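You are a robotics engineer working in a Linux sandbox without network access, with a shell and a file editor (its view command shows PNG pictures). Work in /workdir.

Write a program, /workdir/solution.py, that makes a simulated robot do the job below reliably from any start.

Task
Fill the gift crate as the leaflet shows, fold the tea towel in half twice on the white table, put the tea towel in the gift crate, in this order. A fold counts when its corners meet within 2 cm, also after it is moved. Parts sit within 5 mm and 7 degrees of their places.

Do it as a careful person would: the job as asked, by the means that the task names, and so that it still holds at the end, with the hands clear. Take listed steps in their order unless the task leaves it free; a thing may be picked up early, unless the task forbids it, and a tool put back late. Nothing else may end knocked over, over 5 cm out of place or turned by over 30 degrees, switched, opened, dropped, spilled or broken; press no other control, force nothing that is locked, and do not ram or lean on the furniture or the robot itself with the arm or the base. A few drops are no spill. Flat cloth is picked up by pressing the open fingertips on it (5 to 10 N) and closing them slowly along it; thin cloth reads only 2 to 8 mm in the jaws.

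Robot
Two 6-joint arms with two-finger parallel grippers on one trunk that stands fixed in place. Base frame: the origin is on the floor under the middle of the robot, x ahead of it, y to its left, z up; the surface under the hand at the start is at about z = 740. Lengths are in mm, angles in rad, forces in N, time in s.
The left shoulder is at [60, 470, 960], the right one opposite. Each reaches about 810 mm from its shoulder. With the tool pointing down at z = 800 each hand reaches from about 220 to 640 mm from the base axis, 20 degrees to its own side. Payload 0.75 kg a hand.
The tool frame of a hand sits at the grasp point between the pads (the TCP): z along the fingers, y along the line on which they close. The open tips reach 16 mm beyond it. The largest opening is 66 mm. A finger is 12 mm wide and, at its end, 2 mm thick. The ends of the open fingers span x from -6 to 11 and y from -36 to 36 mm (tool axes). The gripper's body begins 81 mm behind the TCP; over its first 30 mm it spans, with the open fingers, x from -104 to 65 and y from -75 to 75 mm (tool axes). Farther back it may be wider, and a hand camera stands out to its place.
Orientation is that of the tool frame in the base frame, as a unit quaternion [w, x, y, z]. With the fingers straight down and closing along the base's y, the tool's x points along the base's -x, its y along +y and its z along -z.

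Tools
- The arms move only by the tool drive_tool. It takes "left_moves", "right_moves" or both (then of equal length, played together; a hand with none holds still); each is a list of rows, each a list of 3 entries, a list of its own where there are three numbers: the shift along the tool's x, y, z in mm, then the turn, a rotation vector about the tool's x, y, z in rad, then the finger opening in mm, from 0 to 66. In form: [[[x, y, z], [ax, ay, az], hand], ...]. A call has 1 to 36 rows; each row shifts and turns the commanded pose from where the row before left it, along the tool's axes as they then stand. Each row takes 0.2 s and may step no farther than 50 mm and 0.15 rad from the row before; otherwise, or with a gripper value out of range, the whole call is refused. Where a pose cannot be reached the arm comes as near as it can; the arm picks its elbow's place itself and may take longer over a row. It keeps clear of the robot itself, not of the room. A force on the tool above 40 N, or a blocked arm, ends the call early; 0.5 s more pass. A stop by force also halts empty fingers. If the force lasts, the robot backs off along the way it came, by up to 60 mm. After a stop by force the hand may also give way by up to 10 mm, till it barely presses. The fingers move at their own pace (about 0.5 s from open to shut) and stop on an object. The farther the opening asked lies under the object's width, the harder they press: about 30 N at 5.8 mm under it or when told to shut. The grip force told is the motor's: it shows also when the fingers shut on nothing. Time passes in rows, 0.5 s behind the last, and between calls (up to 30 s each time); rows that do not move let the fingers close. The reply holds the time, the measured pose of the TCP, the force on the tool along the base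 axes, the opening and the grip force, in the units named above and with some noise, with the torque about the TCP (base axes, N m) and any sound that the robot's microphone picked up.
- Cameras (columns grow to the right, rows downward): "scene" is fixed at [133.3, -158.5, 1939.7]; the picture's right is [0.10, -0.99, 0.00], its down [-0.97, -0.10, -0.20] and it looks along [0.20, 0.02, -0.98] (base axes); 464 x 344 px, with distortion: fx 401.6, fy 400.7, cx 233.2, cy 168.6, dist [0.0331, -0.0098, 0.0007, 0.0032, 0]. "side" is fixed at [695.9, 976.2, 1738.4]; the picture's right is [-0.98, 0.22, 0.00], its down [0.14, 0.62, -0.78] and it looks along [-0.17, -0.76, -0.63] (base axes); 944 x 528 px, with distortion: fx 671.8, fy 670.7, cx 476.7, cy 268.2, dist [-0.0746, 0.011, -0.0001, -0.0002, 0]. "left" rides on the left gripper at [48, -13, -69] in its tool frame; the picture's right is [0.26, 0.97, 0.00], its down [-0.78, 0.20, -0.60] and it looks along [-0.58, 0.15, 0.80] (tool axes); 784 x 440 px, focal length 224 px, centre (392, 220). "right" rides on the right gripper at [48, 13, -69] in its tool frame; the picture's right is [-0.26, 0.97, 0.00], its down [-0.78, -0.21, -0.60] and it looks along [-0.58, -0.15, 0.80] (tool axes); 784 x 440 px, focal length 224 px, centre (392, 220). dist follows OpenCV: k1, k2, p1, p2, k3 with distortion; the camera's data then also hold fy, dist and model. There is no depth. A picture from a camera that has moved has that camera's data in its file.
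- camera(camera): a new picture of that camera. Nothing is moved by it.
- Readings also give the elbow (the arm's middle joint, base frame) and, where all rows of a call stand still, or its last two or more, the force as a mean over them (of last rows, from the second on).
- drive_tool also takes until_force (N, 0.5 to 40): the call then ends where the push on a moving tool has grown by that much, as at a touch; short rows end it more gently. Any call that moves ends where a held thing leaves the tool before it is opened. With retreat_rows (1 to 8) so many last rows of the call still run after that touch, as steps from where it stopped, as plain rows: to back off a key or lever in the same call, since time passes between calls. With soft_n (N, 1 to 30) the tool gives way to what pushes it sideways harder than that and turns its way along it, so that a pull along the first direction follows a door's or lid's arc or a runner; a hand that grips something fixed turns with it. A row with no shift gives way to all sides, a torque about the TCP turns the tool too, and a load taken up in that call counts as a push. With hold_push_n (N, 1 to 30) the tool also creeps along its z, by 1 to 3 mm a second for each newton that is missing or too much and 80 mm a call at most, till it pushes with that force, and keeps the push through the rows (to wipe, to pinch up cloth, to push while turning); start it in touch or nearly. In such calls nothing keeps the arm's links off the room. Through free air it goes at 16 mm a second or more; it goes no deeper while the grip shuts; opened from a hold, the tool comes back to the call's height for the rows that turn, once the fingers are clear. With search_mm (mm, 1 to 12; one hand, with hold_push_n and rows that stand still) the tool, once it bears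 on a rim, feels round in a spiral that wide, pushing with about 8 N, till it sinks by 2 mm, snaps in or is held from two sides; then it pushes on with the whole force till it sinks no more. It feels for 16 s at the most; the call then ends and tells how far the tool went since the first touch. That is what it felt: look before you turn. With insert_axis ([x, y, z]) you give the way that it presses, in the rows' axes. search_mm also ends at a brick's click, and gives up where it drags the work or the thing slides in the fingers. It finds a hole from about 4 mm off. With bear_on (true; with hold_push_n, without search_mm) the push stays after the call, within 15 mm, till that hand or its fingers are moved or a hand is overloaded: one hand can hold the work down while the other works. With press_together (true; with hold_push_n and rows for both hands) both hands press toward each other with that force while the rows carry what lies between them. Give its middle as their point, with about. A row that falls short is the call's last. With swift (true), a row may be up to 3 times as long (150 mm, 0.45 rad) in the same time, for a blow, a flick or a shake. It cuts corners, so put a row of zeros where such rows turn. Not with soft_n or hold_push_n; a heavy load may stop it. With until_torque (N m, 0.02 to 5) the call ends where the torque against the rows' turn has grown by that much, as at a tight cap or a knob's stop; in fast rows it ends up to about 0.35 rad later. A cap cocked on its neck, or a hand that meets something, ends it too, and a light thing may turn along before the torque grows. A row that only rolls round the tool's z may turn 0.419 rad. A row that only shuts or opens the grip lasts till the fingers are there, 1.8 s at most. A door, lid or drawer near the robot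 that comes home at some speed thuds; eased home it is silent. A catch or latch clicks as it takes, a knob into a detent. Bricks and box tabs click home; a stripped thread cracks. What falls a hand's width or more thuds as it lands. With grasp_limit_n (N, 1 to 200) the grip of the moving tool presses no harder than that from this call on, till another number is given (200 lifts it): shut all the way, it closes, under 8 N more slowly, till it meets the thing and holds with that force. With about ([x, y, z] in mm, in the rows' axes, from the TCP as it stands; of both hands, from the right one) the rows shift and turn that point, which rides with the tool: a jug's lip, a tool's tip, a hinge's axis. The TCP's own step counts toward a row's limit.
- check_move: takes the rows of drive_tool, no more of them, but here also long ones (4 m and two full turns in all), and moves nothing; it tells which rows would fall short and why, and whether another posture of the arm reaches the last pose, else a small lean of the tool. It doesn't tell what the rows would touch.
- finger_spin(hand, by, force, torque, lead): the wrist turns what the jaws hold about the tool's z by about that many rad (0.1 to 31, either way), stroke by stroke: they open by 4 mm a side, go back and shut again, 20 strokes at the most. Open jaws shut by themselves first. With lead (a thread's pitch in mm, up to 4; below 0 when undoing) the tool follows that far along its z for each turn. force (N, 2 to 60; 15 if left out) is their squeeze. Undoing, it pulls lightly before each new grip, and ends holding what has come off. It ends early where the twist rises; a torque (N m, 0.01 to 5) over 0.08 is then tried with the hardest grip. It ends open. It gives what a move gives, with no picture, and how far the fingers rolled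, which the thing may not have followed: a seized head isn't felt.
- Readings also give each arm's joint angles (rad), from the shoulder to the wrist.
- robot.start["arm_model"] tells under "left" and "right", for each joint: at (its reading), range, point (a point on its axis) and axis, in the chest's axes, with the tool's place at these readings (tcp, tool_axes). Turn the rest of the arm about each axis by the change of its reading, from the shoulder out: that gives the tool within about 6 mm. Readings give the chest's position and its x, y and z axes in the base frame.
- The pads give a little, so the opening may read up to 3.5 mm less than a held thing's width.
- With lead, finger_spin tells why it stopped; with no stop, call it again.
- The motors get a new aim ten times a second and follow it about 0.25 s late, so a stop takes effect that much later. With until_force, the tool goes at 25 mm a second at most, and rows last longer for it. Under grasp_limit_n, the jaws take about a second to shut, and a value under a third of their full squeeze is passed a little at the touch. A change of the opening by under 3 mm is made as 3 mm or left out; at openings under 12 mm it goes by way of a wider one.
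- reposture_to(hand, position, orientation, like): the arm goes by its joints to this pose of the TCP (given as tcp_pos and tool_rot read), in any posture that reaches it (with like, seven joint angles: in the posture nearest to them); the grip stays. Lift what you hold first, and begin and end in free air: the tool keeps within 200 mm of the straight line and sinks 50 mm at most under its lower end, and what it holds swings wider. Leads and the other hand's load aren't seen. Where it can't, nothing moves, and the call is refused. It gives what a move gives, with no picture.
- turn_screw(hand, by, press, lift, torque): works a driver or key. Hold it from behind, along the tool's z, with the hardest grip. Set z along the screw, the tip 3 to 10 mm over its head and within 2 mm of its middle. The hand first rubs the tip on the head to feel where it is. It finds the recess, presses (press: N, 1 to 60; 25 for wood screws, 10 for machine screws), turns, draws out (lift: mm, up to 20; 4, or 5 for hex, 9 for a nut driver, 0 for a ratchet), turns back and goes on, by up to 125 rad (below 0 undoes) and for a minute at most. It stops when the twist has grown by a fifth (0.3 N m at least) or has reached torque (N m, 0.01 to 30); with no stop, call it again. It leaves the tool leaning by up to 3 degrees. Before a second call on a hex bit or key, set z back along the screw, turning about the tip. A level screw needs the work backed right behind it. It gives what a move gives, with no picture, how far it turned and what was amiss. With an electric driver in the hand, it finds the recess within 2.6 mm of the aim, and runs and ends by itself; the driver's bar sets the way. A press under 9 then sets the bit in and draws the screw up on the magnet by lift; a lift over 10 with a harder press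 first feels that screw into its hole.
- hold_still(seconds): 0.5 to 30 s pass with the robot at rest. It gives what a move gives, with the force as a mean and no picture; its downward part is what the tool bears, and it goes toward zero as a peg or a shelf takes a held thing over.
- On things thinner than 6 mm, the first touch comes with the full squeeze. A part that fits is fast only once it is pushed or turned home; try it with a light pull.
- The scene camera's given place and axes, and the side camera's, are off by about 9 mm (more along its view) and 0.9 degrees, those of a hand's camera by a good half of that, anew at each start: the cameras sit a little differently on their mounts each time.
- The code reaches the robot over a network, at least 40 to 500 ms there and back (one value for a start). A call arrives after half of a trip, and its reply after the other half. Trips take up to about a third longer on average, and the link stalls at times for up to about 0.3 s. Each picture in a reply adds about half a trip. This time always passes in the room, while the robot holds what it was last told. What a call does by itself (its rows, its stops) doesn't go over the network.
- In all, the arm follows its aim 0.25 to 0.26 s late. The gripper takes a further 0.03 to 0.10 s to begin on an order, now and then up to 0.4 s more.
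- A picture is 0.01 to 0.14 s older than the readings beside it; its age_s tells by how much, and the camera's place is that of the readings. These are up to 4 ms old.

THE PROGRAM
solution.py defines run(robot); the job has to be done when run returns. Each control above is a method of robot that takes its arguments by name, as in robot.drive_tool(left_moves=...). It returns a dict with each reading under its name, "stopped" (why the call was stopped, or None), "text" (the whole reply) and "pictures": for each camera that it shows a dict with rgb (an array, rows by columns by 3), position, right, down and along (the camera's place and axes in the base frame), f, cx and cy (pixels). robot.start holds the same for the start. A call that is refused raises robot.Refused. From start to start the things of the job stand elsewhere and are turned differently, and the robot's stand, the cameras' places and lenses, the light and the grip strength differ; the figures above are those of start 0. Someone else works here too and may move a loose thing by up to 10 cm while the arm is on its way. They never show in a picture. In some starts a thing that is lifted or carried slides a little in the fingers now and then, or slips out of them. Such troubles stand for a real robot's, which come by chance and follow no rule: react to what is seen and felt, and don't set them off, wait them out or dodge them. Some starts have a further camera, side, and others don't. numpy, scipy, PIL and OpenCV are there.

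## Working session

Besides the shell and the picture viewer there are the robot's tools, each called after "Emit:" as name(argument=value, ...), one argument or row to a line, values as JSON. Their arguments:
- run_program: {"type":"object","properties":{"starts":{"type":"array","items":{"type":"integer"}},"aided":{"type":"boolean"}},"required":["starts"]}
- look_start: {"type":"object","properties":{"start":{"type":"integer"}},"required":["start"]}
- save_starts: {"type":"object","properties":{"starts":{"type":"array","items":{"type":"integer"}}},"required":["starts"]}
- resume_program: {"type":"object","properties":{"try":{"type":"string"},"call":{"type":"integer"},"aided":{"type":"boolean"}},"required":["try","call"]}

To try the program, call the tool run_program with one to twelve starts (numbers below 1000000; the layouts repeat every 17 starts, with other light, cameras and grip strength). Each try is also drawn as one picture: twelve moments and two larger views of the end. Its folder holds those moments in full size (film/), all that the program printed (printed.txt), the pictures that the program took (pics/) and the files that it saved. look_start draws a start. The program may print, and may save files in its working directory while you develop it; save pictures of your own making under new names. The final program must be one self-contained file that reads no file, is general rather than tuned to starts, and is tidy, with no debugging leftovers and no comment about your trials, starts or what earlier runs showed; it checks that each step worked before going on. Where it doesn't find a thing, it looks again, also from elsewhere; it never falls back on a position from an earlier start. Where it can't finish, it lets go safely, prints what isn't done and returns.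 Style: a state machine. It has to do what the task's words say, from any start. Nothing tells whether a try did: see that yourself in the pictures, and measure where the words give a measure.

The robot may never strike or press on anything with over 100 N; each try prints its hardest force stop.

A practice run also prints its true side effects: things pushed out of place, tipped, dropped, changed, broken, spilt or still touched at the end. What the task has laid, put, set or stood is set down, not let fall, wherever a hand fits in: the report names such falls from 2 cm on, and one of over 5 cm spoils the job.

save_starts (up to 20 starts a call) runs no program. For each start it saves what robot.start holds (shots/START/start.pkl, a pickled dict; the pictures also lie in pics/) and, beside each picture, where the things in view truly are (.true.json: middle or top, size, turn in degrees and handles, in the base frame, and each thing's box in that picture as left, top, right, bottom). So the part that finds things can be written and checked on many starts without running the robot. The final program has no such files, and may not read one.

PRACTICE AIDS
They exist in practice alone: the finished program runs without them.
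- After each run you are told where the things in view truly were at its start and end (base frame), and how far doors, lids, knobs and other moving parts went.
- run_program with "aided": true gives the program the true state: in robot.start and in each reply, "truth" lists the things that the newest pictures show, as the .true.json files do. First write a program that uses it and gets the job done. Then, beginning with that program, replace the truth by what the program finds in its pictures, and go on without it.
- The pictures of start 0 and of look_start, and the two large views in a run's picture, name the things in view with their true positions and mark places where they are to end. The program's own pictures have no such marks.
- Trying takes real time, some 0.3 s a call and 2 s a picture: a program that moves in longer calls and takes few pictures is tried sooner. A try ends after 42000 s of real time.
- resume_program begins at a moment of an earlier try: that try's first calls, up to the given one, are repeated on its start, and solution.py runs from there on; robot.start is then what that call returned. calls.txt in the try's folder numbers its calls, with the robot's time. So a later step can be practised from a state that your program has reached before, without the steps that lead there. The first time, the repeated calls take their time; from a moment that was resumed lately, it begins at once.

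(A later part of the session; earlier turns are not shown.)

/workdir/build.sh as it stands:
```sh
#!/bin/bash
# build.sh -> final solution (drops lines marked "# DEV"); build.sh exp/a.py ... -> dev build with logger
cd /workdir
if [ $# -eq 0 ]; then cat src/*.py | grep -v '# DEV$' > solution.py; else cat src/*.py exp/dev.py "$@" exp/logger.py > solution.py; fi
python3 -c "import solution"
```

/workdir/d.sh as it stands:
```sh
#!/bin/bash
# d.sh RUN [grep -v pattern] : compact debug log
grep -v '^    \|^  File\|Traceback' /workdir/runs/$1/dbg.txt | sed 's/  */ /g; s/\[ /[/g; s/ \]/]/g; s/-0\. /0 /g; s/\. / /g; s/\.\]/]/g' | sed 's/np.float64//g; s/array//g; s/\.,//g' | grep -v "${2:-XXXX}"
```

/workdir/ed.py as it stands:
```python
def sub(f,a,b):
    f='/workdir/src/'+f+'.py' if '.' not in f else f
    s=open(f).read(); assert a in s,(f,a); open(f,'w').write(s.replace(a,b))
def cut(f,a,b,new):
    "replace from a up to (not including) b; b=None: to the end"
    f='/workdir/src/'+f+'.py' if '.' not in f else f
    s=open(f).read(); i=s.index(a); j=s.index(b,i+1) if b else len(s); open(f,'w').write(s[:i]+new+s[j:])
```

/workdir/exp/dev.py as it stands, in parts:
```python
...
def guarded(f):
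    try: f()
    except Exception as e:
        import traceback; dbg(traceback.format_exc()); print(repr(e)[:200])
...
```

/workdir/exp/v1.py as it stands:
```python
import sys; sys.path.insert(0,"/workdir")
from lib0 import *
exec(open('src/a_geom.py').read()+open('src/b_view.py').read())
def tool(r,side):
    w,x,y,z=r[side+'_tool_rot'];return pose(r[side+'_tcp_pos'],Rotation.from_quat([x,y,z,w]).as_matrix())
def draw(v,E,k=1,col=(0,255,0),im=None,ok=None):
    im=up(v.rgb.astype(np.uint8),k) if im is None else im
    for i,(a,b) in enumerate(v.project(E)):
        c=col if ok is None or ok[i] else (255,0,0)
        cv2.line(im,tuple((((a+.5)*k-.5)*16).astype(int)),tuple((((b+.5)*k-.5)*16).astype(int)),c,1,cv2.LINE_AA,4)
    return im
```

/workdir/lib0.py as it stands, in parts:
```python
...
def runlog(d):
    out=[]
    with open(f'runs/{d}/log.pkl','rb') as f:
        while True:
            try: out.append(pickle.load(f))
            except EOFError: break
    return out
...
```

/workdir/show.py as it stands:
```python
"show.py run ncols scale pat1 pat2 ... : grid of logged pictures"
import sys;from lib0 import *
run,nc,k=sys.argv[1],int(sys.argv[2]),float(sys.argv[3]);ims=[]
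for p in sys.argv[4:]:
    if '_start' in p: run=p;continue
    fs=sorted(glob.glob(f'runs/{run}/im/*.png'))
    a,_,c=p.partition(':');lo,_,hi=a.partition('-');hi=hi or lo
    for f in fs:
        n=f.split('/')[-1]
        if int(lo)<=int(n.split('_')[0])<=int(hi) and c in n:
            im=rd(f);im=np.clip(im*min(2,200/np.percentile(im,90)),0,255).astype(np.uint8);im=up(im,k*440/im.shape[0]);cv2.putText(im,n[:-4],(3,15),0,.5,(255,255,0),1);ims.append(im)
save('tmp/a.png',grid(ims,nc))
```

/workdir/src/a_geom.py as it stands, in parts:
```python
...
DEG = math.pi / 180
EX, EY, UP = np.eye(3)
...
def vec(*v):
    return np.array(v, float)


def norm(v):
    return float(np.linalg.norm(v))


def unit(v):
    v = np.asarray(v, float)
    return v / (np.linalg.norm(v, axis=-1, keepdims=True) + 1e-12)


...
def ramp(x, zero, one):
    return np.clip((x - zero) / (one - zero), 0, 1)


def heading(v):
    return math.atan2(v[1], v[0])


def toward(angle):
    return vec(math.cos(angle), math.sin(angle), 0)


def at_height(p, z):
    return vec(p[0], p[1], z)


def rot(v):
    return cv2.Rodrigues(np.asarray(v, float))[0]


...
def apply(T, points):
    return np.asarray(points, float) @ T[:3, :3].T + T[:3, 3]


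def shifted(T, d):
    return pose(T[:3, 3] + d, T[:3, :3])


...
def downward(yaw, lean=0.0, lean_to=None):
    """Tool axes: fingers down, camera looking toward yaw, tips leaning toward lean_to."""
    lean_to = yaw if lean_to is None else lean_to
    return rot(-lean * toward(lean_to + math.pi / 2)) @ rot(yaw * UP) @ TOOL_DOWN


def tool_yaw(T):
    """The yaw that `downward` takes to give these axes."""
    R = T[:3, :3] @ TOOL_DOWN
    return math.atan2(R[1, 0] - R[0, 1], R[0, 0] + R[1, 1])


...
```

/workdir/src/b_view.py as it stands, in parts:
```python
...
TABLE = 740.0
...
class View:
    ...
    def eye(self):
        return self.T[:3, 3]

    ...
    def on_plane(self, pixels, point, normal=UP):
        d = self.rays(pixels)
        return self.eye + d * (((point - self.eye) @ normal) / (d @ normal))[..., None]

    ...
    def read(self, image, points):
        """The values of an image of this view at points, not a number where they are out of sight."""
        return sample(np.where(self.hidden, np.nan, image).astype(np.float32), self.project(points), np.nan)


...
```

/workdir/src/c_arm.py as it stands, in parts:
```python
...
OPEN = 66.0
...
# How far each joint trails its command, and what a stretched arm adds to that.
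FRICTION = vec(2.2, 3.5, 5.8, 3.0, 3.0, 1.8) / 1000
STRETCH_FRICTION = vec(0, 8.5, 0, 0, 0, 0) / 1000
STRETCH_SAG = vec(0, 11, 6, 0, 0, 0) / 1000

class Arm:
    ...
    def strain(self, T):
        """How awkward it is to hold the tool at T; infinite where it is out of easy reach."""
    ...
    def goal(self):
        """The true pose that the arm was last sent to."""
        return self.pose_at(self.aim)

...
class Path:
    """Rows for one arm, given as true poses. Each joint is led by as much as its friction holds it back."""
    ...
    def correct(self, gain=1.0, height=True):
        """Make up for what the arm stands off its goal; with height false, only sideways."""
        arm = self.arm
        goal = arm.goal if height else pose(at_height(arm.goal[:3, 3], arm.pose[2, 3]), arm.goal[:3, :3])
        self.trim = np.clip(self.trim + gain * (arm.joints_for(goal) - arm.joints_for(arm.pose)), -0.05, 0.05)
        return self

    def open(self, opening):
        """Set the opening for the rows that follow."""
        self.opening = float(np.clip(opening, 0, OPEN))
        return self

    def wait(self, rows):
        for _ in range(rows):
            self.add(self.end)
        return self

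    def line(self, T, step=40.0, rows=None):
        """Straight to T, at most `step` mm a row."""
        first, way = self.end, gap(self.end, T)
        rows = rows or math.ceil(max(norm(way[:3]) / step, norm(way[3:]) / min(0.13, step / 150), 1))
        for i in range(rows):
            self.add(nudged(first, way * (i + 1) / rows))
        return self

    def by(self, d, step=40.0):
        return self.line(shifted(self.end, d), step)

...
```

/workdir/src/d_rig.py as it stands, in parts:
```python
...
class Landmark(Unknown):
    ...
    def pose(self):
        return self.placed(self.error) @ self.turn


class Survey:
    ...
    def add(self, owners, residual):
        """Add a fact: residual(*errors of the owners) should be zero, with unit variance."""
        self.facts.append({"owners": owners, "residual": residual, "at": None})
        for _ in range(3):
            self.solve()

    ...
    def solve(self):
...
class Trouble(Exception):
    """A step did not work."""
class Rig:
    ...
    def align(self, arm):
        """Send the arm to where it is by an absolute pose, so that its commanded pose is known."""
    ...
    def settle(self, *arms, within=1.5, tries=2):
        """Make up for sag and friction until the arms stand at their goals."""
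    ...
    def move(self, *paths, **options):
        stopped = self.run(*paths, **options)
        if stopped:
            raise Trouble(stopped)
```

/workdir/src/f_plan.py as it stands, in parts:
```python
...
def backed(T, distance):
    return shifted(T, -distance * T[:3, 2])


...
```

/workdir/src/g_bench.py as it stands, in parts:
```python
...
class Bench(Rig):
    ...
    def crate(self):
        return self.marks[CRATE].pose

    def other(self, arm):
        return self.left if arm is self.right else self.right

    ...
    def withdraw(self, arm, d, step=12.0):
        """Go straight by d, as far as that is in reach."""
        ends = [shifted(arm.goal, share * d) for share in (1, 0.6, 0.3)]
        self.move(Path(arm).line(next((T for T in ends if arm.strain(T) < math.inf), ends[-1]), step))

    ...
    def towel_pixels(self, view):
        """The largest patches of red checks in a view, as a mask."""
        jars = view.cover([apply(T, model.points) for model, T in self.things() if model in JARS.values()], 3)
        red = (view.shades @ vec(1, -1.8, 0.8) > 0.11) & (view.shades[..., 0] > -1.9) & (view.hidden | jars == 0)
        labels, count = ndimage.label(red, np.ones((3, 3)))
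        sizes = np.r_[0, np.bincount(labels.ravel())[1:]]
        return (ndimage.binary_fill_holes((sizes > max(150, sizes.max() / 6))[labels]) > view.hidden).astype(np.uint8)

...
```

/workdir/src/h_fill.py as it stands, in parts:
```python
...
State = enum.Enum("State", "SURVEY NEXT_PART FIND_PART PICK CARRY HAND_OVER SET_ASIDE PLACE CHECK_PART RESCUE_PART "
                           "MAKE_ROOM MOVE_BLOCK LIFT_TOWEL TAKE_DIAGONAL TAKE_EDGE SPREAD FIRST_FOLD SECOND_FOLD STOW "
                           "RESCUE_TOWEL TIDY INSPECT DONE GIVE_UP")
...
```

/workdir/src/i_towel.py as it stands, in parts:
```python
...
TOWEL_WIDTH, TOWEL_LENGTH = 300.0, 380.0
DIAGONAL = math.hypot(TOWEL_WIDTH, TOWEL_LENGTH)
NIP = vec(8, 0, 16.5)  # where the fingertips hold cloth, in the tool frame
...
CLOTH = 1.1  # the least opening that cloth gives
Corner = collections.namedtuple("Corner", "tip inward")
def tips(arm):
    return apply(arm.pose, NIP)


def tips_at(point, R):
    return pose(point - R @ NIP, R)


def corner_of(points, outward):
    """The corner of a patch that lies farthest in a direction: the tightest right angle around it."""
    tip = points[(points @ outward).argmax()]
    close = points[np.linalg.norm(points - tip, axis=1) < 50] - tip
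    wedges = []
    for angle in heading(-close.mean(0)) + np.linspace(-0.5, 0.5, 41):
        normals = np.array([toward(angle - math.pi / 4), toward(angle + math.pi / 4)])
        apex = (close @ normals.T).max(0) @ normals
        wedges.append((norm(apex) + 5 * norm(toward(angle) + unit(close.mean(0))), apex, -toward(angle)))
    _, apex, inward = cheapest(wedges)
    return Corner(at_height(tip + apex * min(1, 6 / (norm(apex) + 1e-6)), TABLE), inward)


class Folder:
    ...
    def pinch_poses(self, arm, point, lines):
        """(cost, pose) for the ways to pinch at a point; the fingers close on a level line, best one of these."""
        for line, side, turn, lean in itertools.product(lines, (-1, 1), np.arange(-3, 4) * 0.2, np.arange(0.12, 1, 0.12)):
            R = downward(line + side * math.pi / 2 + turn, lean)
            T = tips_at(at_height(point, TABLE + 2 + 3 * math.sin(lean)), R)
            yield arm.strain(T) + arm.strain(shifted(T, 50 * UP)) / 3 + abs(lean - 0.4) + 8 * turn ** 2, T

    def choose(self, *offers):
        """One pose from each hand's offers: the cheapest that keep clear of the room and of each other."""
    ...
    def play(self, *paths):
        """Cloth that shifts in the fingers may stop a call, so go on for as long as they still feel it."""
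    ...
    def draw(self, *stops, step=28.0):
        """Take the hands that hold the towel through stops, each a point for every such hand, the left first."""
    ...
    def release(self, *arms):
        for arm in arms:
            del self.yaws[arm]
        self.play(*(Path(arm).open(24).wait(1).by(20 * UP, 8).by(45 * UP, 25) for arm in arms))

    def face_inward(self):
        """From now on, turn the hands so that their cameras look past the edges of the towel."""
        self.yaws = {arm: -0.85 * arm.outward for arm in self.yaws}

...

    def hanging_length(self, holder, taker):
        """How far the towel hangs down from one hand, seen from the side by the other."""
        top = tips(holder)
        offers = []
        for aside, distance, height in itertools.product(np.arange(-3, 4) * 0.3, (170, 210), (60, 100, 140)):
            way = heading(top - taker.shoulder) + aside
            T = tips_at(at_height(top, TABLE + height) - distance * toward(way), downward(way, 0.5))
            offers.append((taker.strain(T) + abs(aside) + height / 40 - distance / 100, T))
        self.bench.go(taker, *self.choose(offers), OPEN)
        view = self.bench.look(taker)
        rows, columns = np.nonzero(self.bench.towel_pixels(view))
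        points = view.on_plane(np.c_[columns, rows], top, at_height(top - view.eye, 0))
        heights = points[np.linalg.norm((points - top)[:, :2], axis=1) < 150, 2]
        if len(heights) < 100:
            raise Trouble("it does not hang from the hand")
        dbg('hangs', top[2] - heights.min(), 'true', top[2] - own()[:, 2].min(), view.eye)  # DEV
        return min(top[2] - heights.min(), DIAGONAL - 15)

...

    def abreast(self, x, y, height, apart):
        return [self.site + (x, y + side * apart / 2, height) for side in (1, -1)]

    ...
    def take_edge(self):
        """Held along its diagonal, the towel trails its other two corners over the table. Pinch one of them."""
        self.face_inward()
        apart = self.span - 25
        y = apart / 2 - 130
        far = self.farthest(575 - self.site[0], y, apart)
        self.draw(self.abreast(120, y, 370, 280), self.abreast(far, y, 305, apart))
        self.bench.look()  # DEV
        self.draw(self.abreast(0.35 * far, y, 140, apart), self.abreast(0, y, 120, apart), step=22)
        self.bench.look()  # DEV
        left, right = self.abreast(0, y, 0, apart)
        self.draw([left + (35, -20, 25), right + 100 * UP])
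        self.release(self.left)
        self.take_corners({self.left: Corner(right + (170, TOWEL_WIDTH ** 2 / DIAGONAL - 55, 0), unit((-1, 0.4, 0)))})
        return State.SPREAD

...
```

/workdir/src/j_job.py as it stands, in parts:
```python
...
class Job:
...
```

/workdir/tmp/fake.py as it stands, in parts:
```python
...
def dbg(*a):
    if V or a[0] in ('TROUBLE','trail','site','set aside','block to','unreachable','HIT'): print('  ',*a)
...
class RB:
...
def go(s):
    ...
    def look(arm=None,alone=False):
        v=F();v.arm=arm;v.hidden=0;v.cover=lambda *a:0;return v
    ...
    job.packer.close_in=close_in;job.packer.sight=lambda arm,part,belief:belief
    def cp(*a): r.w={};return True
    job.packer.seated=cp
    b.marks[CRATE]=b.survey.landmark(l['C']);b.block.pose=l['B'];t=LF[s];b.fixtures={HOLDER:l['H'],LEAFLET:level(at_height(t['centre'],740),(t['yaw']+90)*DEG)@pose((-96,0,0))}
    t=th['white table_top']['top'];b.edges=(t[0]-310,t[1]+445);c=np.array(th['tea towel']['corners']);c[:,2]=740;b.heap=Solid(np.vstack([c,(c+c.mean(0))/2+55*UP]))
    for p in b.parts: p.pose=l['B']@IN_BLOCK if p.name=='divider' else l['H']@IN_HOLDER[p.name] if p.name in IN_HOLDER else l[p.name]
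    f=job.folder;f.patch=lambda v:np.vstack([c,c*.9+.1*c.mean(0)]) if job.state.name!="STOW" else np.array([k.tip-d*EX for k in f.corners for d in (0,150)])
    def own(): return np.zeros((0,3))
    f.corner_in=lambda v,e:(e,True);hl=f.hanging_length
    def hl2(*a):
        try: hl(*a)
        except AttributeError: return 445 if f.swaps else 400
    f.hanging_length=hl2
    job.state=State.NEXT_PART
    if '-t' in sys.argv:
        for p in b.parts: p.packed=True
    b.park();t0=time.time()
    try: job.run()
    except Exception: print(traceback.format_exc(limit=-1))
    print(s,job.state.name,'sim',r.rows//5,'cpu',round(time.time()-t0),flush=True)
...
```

```bash
cd /workdir && ./d.sh 019_start20 'rec \| off \|route' | cut -c1-190; ls runs/019_start20/im | tr '\n' ' '
```

```text
[0 406s] restored /workdir/runs/011_start20/cp.pkl 315
[1 406s] == FIRST_FOLD
[3 408s] corner left True [31 15] -128 true [-3 1 1]
[5 410s] corner right True [47 21] 139 true [-3 3 1]
[5 410s] pinch ('left', ([548 251 743]), -83, 21) ('right', ([559 1 744]), 16, 48)
[10 420s] pinched (8.8, ([4 -2 1]), (11.3)) (2.0, ([1 1 0]), (5.3))
[11 422s] STOP stopped in row 4 (left hand): the held thing left the tool; the commanded pose is now the measured one
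[14 423s] lifted [0.0, 2.0] [374 -27 743] [430 255 743] [600 257 741] [572 -5 768]
[16 426s] corner left True [37 -20] -136 true [-3 3 1]
[16 426s] pinch ('left', ([579 232 743]), -1, 21)
[20 434s] pinched (2.0, ([3 0 -0]), (12.2))
[22 435s] lifted [2.0] [384 -25 743] [444 255 743] [597 238 775] [574 -3 774]
[23 438s] drew [2.0, 2.0] [443 232 938] [443 -10 953] | [342 -53 769] [415 218 790] [461 236 944] [448 -18 933]
[24 441s] drew [2.0, 2.0] [551 230 1146] [547 -13 1166] | [558 -86 795] [588 195 770] [556 219 1160] [565 -16 1153]
[26 446s] drew [2.0, 2.0] [282 234 882] [285 -11 897] | [504 -91 741] [520 185 741] [294 221 888] [294 -19 878]
[27 446s] corner left False [3 -56] -175 true [10 -19 1]
[28 446s] corner right True [-4 -57] 121 true [1 6 1]
[30 452s] drew [2.0, 2.0] [482 179 749] [484 -62 767] | [510 -92 741] [519 185 741] [502 182 752] [486 -73 748]
[33 453s] before release [512 -92 741] [519 184 741] [505 179 756] [485 -84 743] [486.58 181.82 740] [480.92 -74.12 740]
[36 456s] folded [514 -92 741] [519 184 741] [516 193 747] [497 -85 743]
[36 456s] == SECOND_FOLD
[40 462s] corner right True [11 1] 128 true [0 5 1]
[42 464s] corner right True [-3 18] 42 true [186 -10 3]
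[43 466s] pinch ('left', ([493 -70 744]), -86, 55) ('right', ([336 -52 743]), -3, 21)
[48 477s] pinched (2.0, ([-3 -2 -1]), (5.4)) (5.0, ([5 1 1]), (12.2))
[51 479s] lifted [2.0, 3.0] [507 -97 744] [514 181 741] [507 188 747] [490 -74 781]
[52 483s] drew [2.0, 2.2] [487 18 1064] [336 35 1060] | [278 -39 892] [366 56 757] [510 101 824] [484 14 1074]
[53 484s] drew [1.8, 2.2] [475 56 1055] [341 -6 1059] | [366 -100 895] [352 -11 754] [468 105 814] [477 52 1063]
[54 486s] drew [1.8, 2.2] [448 86 1056] [367 -36 1059] | [368 -95 883] [356 -48 750] [429 125 816] [455 86 1063]
[55 488s] drew [1.5, 2.2] [412 100 1058] [403 -50 1059] | [469 -81 882] [362 -100 750] [388 132 817] [421 105 1061]
[56 490s] drew [1.5, 2.2] [511 123 1065] [516 -15 1065] | [527 -99 881] [473 51 752] [536 144 816] [514 119 1073]
[58 494s] drew [1.5, 2.2] [282 129 841] [284 -14 841] | [360 -68 744] [473 52 741] [468 159 752] [288 123 844]
[59 494s] corner left True [23 8] -134 true [-22 4 12]
[60 494s] corner right True [7 2] 120 true [-1 87 1]
[62 501s] drew [1.5, 2.2] [459 135 751] [453 -8 751] | [358 -71 743] [475 53 741] [471 163 749] [469 140 753]
[65 502s] before release [358 -71 743] [475 53 741] [472 163 749] [475 136 755] [464.71 131.73 740] [452.84 -7.77 740]
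[68 504s] folded [359 -71 741] [475 53 741] [475 163 741] [474 160 747]
[68 504s] == STOW
[72 511s] {'name': 'tea towel', 'centre': [403.0, 43.0, 751.0], 'corners': [[307.0, -49.0, 742.0], [459.0, -47.0, 741.0], [475.0, 163.0, 741.0], [331.0, 149.0, 750.0]], 'top_z': 782.0, 'own_
[72 511s] pinch ('right', ([352 64 743]), 85, 28)
[76 523s] pinched (6.5, ([8 -0 1]), (9.0))
[78 525s] lifted [3.2] [335 -63 741] [462 63 741] [443 172 741] [443 168 747]
[79 528s] drew [3.2] [420 61 969] | [378 -11 880] [429 116 844] [408 108 852] [414 126 860]
[83 534s] drew [3.2] [483 -212 966] | [414 -173 898] [506 -204 831] [494 -176 842] [540 -201 848]
[84 539s] drew [3.2] [486 -380 771] | [383 -317 747] [527 -268 765] [529 -266 768] [525 -301 752]
[90 549s] {'name': 'tea towel', 'centre': [471.0, -343.0, 765.0], 'corners': [[412.0, -245.0, 761.0], [404.0, -402.0, 747.0], [565.0, -394.0, 751.0], [548.0, -255.0, 757.0]], 'top_z': 812.0,
001_scene.png 003_left.png 005_right.png 013_left.png 014_right.png 016_left.png 022_left.png 025_scene.png 027_left.png 028_right.png 029_scene.png 032_left.png 033_right.png 035_left.png 036_right.png 038_scene.png 040_right.png 042_right.png 050_left.png 051_right.png 057_scene.png 059_left.png 060_right.png 061_scene.png 064_left.png 065_right.png 067_left.png 068_right.png 070_scene.png 072_right.png 078_right.png 080_right.png 082_left.png 085_right.png 088_right.png 090_scene.png 
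```

```bash
cd /workdir && python3 show.py 019_start20 4 0.55 13 27 28 35 36 40 42 50 51 72 78 82 88 25 29 38
```

```text
(no output)
```

View /workdir/tmp/a.png

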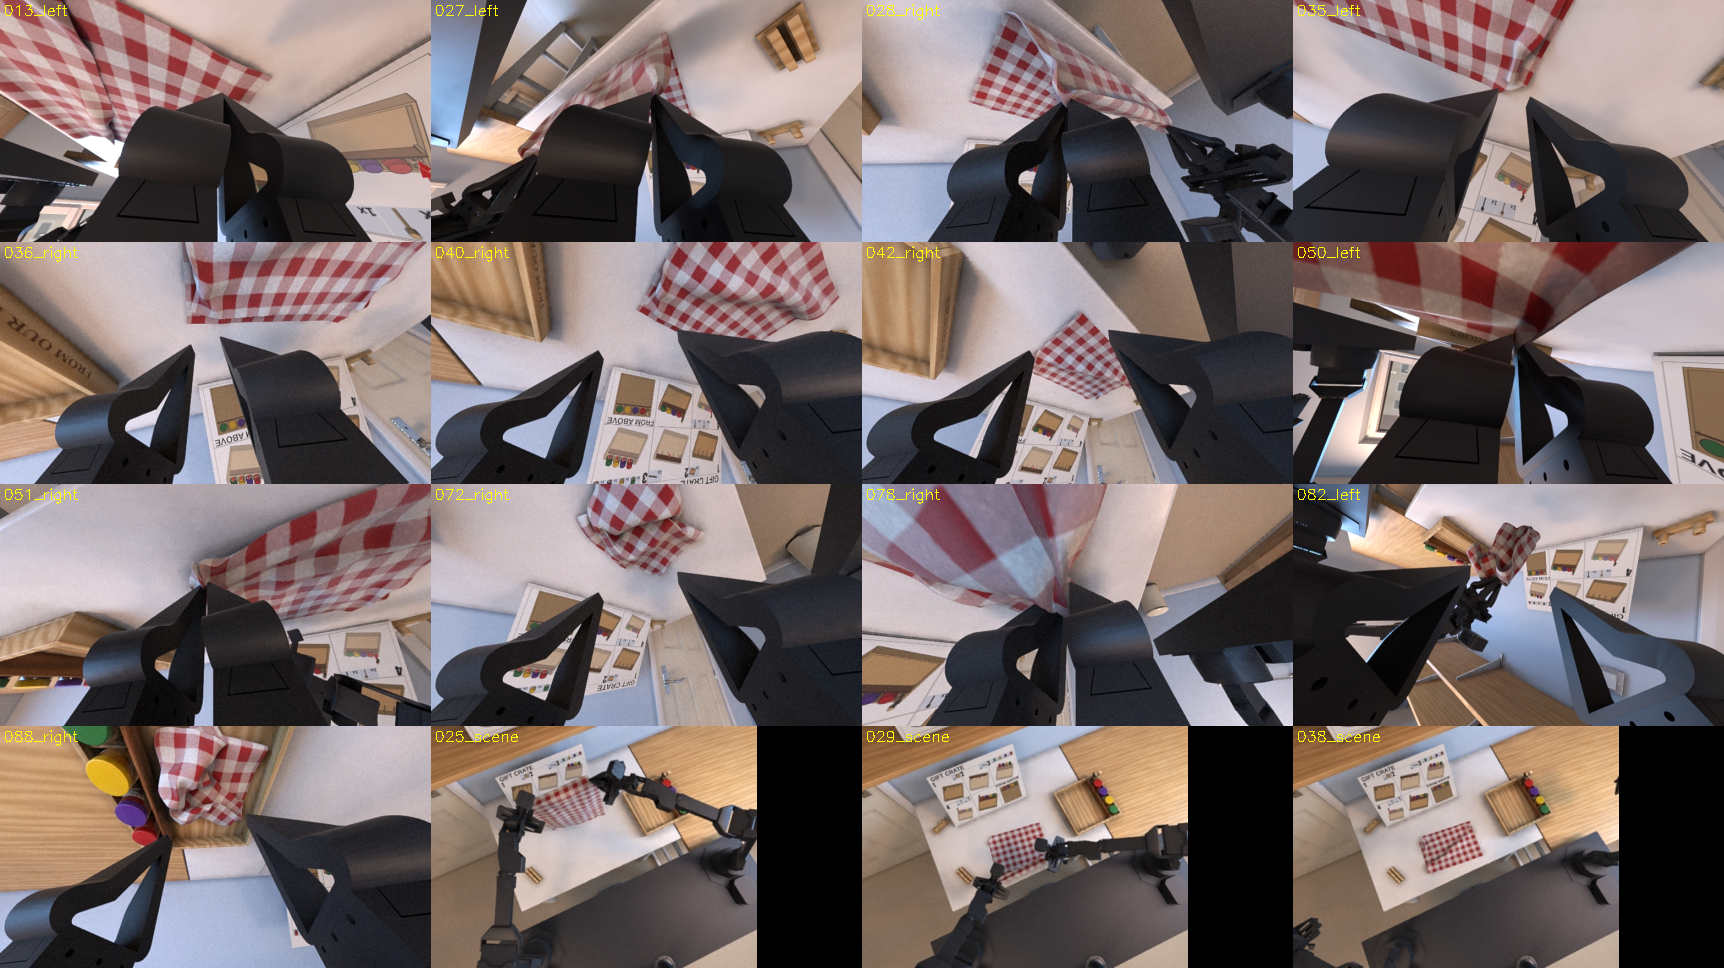

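```bash
cd /workdir && cat > tmp/t.py <<'E'
exec(open('exp/v2.py').read())
for run,a,b in (('019_start20',8,14),('018_start43',399,406)):
  for n,name,kw,r,t in runlog(run):
    if a<=n<=b and name=='drive_tool':
        s=''
        for side in ('left','right'):
            T=tool(r,side);rows=kw.get(side+'_moves',[])
            s+=' %s %s d=%s'%(side[0],T[:3,3].round(1),[int(round((T[:3,:3]@x[0])[2])) for x in rows])
        print(n,r['time_s'],s,r['stopped'] and r['stopped'][:40])
E
python3 tmp/t.py
```

```text
8 415.4  l [544.1 254.7 767.9] d=[-18, -14, -14] r [550.3   4.8 766.5] d=[-14, -14, -14] None
9 416.2  l [545.7 253.4 768.3] d=[18] r [554.6   4.8 768.5] d=[25] None
10 420.4  l [550.  251.8 761.5] d=[-17, -3, -3, -6, -4, 0, 0, 0, 0, 0] r [554.2   7.3 760.6] d=[-23, -4, -4, -5, -3, -3, 0, 0, 0, 0] None
11 422.4  l [545.2 250.6 786.8] d=[25, 9, 9, 9] r [552.6   5.2 785.6] d=[26, 9, 13, 11] stopped in row 4 (left hand): the held t
12 423.4  l [549.6 250.6 798.9] d=[25] r [557.9  11.7 799. ] d=[35] None
399 530.9  l [436.5 155.9 785.3] d=[-14, -14, -14] r [429.1 -28.4 766.4] d=[-18, -14, -14] None
400 531.7  l [434.4 157.8 769.6] d=[-16] r [431.7 -29.8 766.6] d=[19] None
401 535.2  l [435.1 157.6 757.3] d=[-4, -3, -3, -5, -3, 0, 0, 0, 0, 0] r [434.9 -27.9 760.4] d=[-18, -3, -3, -6, -4, 0, 0, 0, 0, 0] stopped in row 9 (left hand): the held t
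402 541.0  l [438.4 155.8 757.1] d=[-23, 0] r [435.1 -28.6 760.5] d=[-5, 0] None
403 542.9  l [434.3 160.5 774.4] d=[23, 9, 9, 9] r [437.2 -27.4 795.8] d=[27, 9, 9, 9] None
406 545.7  l [412.2 167.  948. ] d=[16, 20, 21, 21, 24, 21, 21, 21] r [414.1 -34.1 967. ] d=[17, 21, 21, 25, 21, 21, 21, 21] None
```

```bash
cd /workdir && cat > tmp/t.py <<'E'
exec(open('exp/v2.py').read())
for run in ('011_start20','011_start19','011_start25','018_start43','018_start51','018_start44'):
  L=runlog(run);st=dict(L[0][3]);
  for side in ('left','right'):
    a=Arm(side,st);C=a.reading;rows=[];play=np.zeros(6);ok=True
    for n,name,kw,r,t in L[1:]:
        if name!='drive_tool': continue
        mv=kw.get(side+'_moves');q0=a.solve(C);a.read(r)
        if r['stopped']: break
        if not mv: continue
        for s,w,o in mv:
            C=C@pose(s,rot(np.array(w)));q=a.solve(C);play=np.clip(play+(q-q0)/vec(.003,.012,.007,.003,.003,.002),-1,1);q0=q
        if a.reading[2,3]>850: rows.append((q-a.solve(a.reading),play,norm((C[:3,3]-100*C[:3,2]-a.shoulder)[:2])/500))
    E,P,S=map(np.array,zip(*rows));s=''
    for j in (0,1,2,4):
        m=abs(P[:,j])>.99;A=np.c_[P[:,j]*(FRICTION[j]+S*STRETCH_FRICTION[j]),-S/1000][m];x=np.linalg.lstsq(A,E[m,j],rcond=None)[0]
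        s+=' j%d f%.2f sag%.1f sd%.1f (now %.1f) |'%(j,*x,1000*np.std(E[m,j]-A@x),1000*np.sqrt(np.mean((E[m,j]-A@[1,1000*STRETCH_SAG[j]])**2)))
    print(run[-2:],side[0],len(E),s)
E
python3 tmp/t.py
```

```text
20 l 32  j0 f0.80 sag-0.2 sd3.3 (now 3.3) | j1 f1.15 sag16.4 sd4.5 (now 6.9) | j2 f1.59 sag15.4 sd6.9 (now 11.6) | j4 f1.57 sag-1.7 sd4.8 (now 5.4) |
20 r 74  j0 f1.07 sag1.9 sd3.3 (now 3.7) | j1 f1.22 sag15.6 sd4.4 (now 6.2) | j2 f1.29 sag13.2 sd5.9 (now 8.9) | j4 f1.41 sag-0.6 sd5.6 (now 5.7) |
19 l 25  j0 f1.64 sag-1.3 sd4.5 (now 4.9) | j1 f1.18 sag20.6 sd4.8 (now 10.2) | j2 f1.24 sag7.9 sd4.9 (now 5.4) | j4 f1.48 sag-0.8 sd4.6 (now 4.8) |
19 r 71  j0 f0.95 sag-0.9 sd3.1 (now 3.2) | j1 f1.16 sag16.8 sd3.4 (now 6.3) | j2 f1.11 sag15.6 sd5.3 (now 10.4) | j4 f1.51 sag-2.7 sd3.9 (now 4.7) |
25 l 22  j0 f0.47 sag1.2 sd2.9 (now 3.3) | j1 f1.19 sag20.8 sd4.5 (now 9.9) | j2 f0.81 sag6.7 sd6.5 (now 6.6) | j4 f1.32 sag1.8 sd4.5 (now 4.9) |
25 r 76  j0 f0.70 sag-0.8 sd2.8 (now 3.0) | j1 f1.27 sag19.6 sd5.3 (now 9.4) | j2 f1.19 sag12.4 sd6.6 (now 9.1) | j4 f1.21 sag-3.4 sd5.0 (now 5.9) |
43 l 41  j0 f1.55 sag-3.8 sd8.6 (now 9.3) | j1 f0.97 sag18.4 sd12.8 (now 14.5) | j2 f-0.55 sag-16.2 sd30.4 (now 37.4) | j4 f0.63 sag21.5 sd28.3 (now 34.4) |
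43 r 87  j0 f1.28 sag3.9 sd6.7 (now 7.3) | j1 f1.05 sag15.2 sd3.6 (now 4.7) | j2 f1.11 sag15.7 sd6.4 (now 9.8) | j4 f1.88 sag-4.3 sd5.9 (now 6.8) |
51 l 29  j0 f0.39 sag-0.4 sd2.9 (now 3.2) | j1 f1.17 sag17.5 sd5.4 (now 8.4) | j2 f1.07 sag11.2 sd8.8 (now 10.1) | j4 f1.60 sag-0.8 sd6.2 (now 6.5) |
51 r 90  j0 f1.59 sag1.8 sd3.6 (now 3.9) | j1 f1.23 sag16.6 sd4.0 (now 5.3) | j2 f1.41 sag10.7 sd4.5 (now 6.0) | j4 f1.41 sag0.8 sd4.4 (now 4.6) |
44 l 11  j0 f1.69 sag-3.2 sd3.7 (now 4.8) | j1 f1.00 sag18.7 sd3.5 (now 7.5) | j2 f0.67 sag9.4 sd5.4 (now 6.6) | j4 f0.71 sag-2.7 sd3.4 (now 4.3) |
44 r 35  j0 f1.67 sag3.4 sd6.1 (now 6.5) | j1 f1.42 sag23.5 sd6.3 (now 11.0) | j2 f1.03 sag10.6 sd7.8 (now 8.4) | j4 f0.84 sag-4.4 sd4.6 (now 5.4) |
```

```bash
cd /workdir && cat > tmp/e.py <<'E'
import sys;sys.path.insert(0,'/workdir')
from ed import *
sub('c_arm','vec(2.2, 3.5, 5.8, 3.0, 3.0, 1.8)','vec(2.4, 4.0, 6.6, 3.0, 4.0, 1.8)')
sub('c_arm','vec(0, 8.5, 0, 0, 0, 0)','vec(0, 9.7, 0, 0, 0, 0)')
sub('c_arm','vec(0, 11, 6, 0, 0, 0)','vec(0, 17, 11, 0, 0, 0)')
sub('c_arm','''    def line(self, T, step=40.0, rows=None):
        """Straight to T, at most `step` mm a row."""
''','''    def line(self, T, step=40.0, rows=None):
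        """Straight to T, at most `step` mm a row. A correction fades on the way."""
''')
sub('c_arm','''        for i in range(rows):
            self.add(nudged''','''        for i in range(rows):
            self.trim = self.trim * (1 - ramp(norm(way[:3]), 70, 150)) ** (1 / rows)
            self.add(nudged''')
sub('c_arm','self.trim = self.trim * (1 - ramp(norm(way[:3]), 70, 150)) ** (1 / rows)','self.trim = self.trim * (1 - 0.8 * ramp(norm(way[:3]), 70, 130)) ** (1 / rows)')
cut('i_towel','    def hanging_length(','    def abreast(','''    def facing(self, arm, point, distance, aside, lean):
        """A pose with the fingertips some way before a point in the air, about `aside` from the arm's own way."""
        offers = []
        for turn, more in itertools.product((0, -0.2, 0.2, -0.4, 0.4), (0, -0.15, 0.15, -0.3, 0.3)):
            way = heading(point - arm.shoulder) + aside + turn
            T = tips_at(point - distance * toward(way), downward(way, lean + more))
            offers.append((arm.strain(T) + 5 * abs(turn) + 5 * abs(more), T))
        return self.choose(offers)[0]

    def lowest_in(self, arm, guess):
        """The eye of a hand's camera, and the point beside a guess in whose line the towel's lowest corner hangs."""
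        view = self.bench.look(arm)
        rows, columns = np.nonzero(self.bench.towel_pixels(view))
        points = view.on_plane(np.c_[columns, rows], guess, at_height(guess - view.eye, 0))
        points = points[np.linalg.norm((points - guess)[:, :2], axis=1) < 150]
        if len(points) < 100:
            raise Trouble("it does not hang from the hand")
        return view.eye, points[np.linalg.norm(points - points[points[:, 2].argmin()], axis=1) < 36].mean(0)

    def catch(self, holder, taker):
        """Take the lowest corner of the hanging towel, found from three sides. Tells whether that worked."""
        bench, sights = self.bench, []
        point = at_height(tips(holder), TABLE + 150)
        for distance, rise, aside, lean in ((170, 30, 0, 0.8), (110, 40, -0.55, 0.8), (110, 40, 0.55, 0.8), (60, 0, 0, 1.2)):
            bench.go(taker, self.facing(taker, point + rise * UP, distance, aside, lean), OPEN)
            sights.append(self.lowest_in(taker, point))
            point, miss = crossing(sights[-3:]) if len(sights) > 1 else (sights[0][1], 0)
            dbg('  lowest', point.round(), miss, 'true', (min(own(), key=lambda c: c[2]) - point).round())  # DEV
            if norm((point - tips(holder))[:2]) > 150 or point[2] < TABLE + 60:
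                return False
        T = backed(tips_at(point, taker.goal[:3, :3]), -9)
        if miss > 12 or taker.strain(T) == math.inf:
            return False
        self.play(Path(taker).line(T, 15))
        bench.settle(taker, within=3, tries=1)
        bench.look(taker)  # DEV
        self.play(Path(taker).open(0).wait(1))
        bench.look(taker); dbg('  caught', taker.width, *own())  # DEV
        if taker.width < CLOTH:
            self.play(Path(taker).open(OPEN).line(backed(T, 80), 30))
            return False
        self.yaws[taker] = tool_yaw(T)
        return True

    def take_diagonal(self):
        """Let the towel hang from one hand and take its lowest corner with the other, until both hold a corner."""
        bench = self.bench
        (holder,) = self.yaws
        taker = bench.other(holder)
        below = vec(350, np.clip(self.site[1], -40, 60), TABLE)
        self.face_inward()
        self.draw([below + (DIAGONAL + 105) * UP], step=35)
        if not any(self.catch(holder, taker) for _ in range(4)):
            raise Trouble("the fingers do not catch it")
        self.span, self.swaps = norm(tips(holder) - tips(taker)), self.swaps + 1
        dbg('span', self.span)  # DEV
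        apart = min(self.span - 40, 300) * unit((0, holder.outward, -0.8))
        stops = {holder: below + 230 * UP + apart / 2, taker: below + 230 * UP - apart / 2}
        if self.swaps > 1 and self.span > DIAGONAL - 50 - 10 * self.swaps:
            return State.TAKE_EDGE
        self.draw([stops[arm] for arm in bench.arms], step=35)
        self.release(holder)
        bench.withdraw(holder, vec(0, 120 * holder.outward, 40), 40)
        return State.TAKE_DIAGONAL

''')
sub('i_towel','''def corner_of(''','''def crossing(lines):
    """The point nearest to some lines, each given by two points, and how far the farthest passes from it."""
    across = [np.eye(3) - np.outer(unit(b - a), unit(b - a)) for a, b in lines]
    point = np.linalg.lstsq(sum(across), sum(M @ a for M, (a, _) in zip(across, lines)), rcond=None)[0]
    return point, max(norm(M @ (point - a)) for M, (a, _) in zip(across, lines))


def corner_of(''')
sub('i_towel','''        self.play(*(Path(arm).open(24).wait(1).by(20 * UP, 8).by(45 * UP, 25) for arm in arms))''','''        away = {arm: unit(UP - 2 * arm.goal[:3, 2]) for arm in arms}
        self.play(*(Path(arm).open(24).wait(1).by(24 * away[arm], 8).by(45 * away[arm], 25) for arm in arms))''')
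sub('i_towel','self.draw(self.abreast(120, y, 370, 280), self.abreast(far, y, 305, apart))','self.draw(self.abreast(100, y / 2, 370, 300), self.abreast(far, y, 305, apart))')
sub('i_towel','Corner(right + (170, TOWEL_WIDTH ** 2 / DIAGONAL - 55, 0)','Corner(right + (150, TOWEL_WIDTH ** 2 / DIAGONAL - 70, 0)')
sub('tmp/fake.py',''';hl=f.hanging_length
    def hl2(*a):
        try: hl(*a)
        except AttributeError: return 445 if f.swaps else 400
    f.hanging_length=hl2''','''
    f.lowest_in=lambda a,g:((a.pose@a.seat)[:3,3],tips(b.other(a))+(30,-20,-(435 if f.swaps else 300)))''')
sub('tmp/fake.py','def own(): return np.zeros((0,3))','def own(): return np.zeros((1,3))')
E
python3 tmp/e.py; cat > exp/p3.py <<'E'

import os
def trial(job, arm, kind, axis):
    b, f = job.bench, job.folder
    C = own(); order = np.argsort(-C[:, 1] * arm.outward); pair = C[order[:2]]; rest = C[order[2:]].mean(0)
    u = unit(at_height(rest - pair.mean(0), 0)); v = np.cross(UP, u); v = v if v[0] < 0 else -v
    tip = at_height((pair @ u).max() * u + (pair @ v).max() * v, TABLE) - job.offset
    d, e = (u, v) if axis == 0 else (v, u)
    name, opening, along, across, press = kind
    if name == 'wedge':
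        offers = []
        for turn, side in itertools.product((0, -.3, .3, -.6, .6), (-1, 1)):
            R = downward(heading(u) + turn + side * math.pi / 2, 0.85, heading(u) + turn); low = R[:, 1] * np.sign(-R[2, 1])
            T = pose(tip - 14 * u + across * v - R @ vec(4, 0, 17) - low * (opening / 2 + 2), R)
            offers.append((arm.strain(T) + 8 * turn ** 2, T))
        T, = f.choose(offers); low = T[:3, 1] * np.sign(-T[2, 1])
    else:
        T, = f.choose(f.pinch_poses(arm, tip + along * d + across * e, [heading(d)]))
    b.go(arm, shifted(T, 55 * UP), opening); b.move(Path(arm).line(shifted(T, 14 * UP), 20))
    path = Path(arm).correct().line(T, 5); back = unit(at_height(arm.shoulder - T[:3, 3], 0))
    if name == 'wedge':
        f.play(path.by(press * (0.57 * back - UP), 3).by((14 + along) * u, 4)); b.look(arm)
        f.play(Path(arm).open(0).by(low * opening / 2 * .5).wait(1))
    elif name == 'push':
        f.play(path); path = Path(arm).wait(4)
        for w in [*np.arange(opening - 5, 13, -5), 0]: path.open(w).wait(1)
        st = b.run(path, hold_push_n=press); b.align_soft = True; z = tips(arm)[2]
    else:
        path.by(press * (0.57 * back - UP), 5)
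        for w in [*np.linspace(opening, 14, max(2, round((opening - 10) / 5)))[1:], 0]: path.open(w).by(-0.1 * UP)
        f.play(path)
    w0, F, at = arm.width, arm.force[2], (tips(arm) - apply(T, NIP)).round()
    f.play(Path(arm).by((38 + press) * UP, 10)); b.look(arm)
    dbg('TRIAL', arm.side, kind, axis, 'lean', round(math.acos(-T[2, 2]) / DEG), 'gap', norm(pair[0] - pair[1]), w0, F, at, 'width', arm.width, 'z', np.sort(own()[order[:2], 2]) - 740)
    f.play(Path(arm).line(pose(at_height(arm.goal[:3, 3], T[2, 3] + 9), T[:3, :3]), 8))
    f.yaws[arm] = 0; f.release(arm)
    if name == 'push': b.align(arm)
KINDS = [('pinch', 30, 24, 21, 7), ('pinch', 30, 24, 21, 18), ('pinch', 60, 39, 21, 7), ('pinch', 60, 39, 21, 18),
         ('push', 60, 39, 21, 8), ('pinch', 60, 16, 21, 10), ('wedge', 30, 28, 25, 5), ('pinch', 18, 21, 21, 18)]
def run(robot):
    def work():
        k = int(os.getcwd().split('start')[1]) // 17
        job = Job(robot); job.packer.next_part = lambda: State.MAKE_ROOM
        def trials():
            job.offset = at_height(LOG.truth['gift crate']['centre'] - job.bench.crate[:3, 3], 0)
            for i in range(8):
                try: trial(job, job.bench.arms[(i + k // 4) % 2], KINDS[(3 * i + k) % 8], (k // 2) % 2)
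                except Trouble as t: dbg('TRIAL trouble', t)
            return State.DONE
        job.folder.second_fold = trials
        job.run()
    guarded(work)
E
./build.sh exp/p3.py; python3 tmp/fake.py -t 2>&1 | tr '\n' ' ' | sed 's/cpu \([0-9]*\)/\1\n/g; s/  */ /g; s/740\.//g'
```

```text
 site [ 280. -120. ] 63.0 198.0 0 DONE sim 202 7
 site [310. 100. ] 40.024992192379 51.0 1 DONE sim 204 7
 site [310. 60. ] 24.186773244895647 60.0 2 DONE sim 203 6
 site [310. 120. ] 111.0 75.0 3 DONE sim 204 6
 site [280. 90. ] 72.0 90.0 4 DONE sim 205 7
 site [280. 130. ] 24.0 27.0 block to [418. 376. ] HIT TAKE_EDGE -6 None HIT TAKE_EDGE -5 None HIT TAKE_EDGE -1 None 5 DONE sim 223 7
 site [310. 100. ] 129.0 66.0 6 DONE sim 204 7
 site [310. 130. ] 51.0 0.0 block to [466. 352. ] 7 DONE sim 218 7
 site [280. 40. ] 57.0 51.0 8 DONE sim 201 6
 site [280. 70. ] 90.0 63.0 9 DONE sim 201 7
 site [280. 50. ] 101.86756107809788 54.0 10 DONE sim 201 7
 site [310. 130. ] 42.0 51.0 11 DONE sim 205 11
 site [280. 60. ] 30.0 54.0 12 DONE sim 200 8
 site [280. 60. ] 55.80322571321483 123.0 13 DONE sim 202 9
 site [310. 50. ] 51.0 60.0 14 DONE sim 202 7
 site [280. 190. ] 67.0820393249937 0.0 block to [598. 280. ] HIT TAKE_EDGE -5 None HIT TAKE_EDGE -3 None HIT TAKE_EDGE 0 None 15 DONE sim 224 7
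 site [280. 50. ] 48.0 9.0 block to [418. 304. ] 16 DONE sim 218 9
 
```

```bash
cd /workdir && python3 - <<'E'
from ed import *
sub('i_towel','self.draw([left + (35, -20, 25), right + 100 * UP])','self.draw([self.site + (40, 175, 45), right + 100 * UP])')
sub('i_towel','left, right = self.abreast(0, y, 0, apart)','right = self.abreast(0, y, 0, apart)[1]')
E
python3 tmp/fake.py -t -v 5 2>&1 | grep -B2 ' hit' | head -12; ./build.sh exp/p3.py
```

```text
     drew [44, 2] [320. 305. 785.] [280.  -0. 840.] | [0. 0. 0.]
     pinch ('left', array([402., 127., 743.]), 23, 21)
     hit left 4 6 -2 [405. 129. 822.] [10]
     hit left 5 6 -6 [404. 128. 816.] [10]
   HIT TAKE_EDGE -6 None
     hit left 0 3 -5 [404. 128. 802.] [10]
--
      off [-0. -0.  0. -0. -0. -0.]
     pinched (44, array([-3.,  3., -8.]), np.float64(-0.5))
     hit left 3 4 -1 [404. 128. 791.] [10]
```

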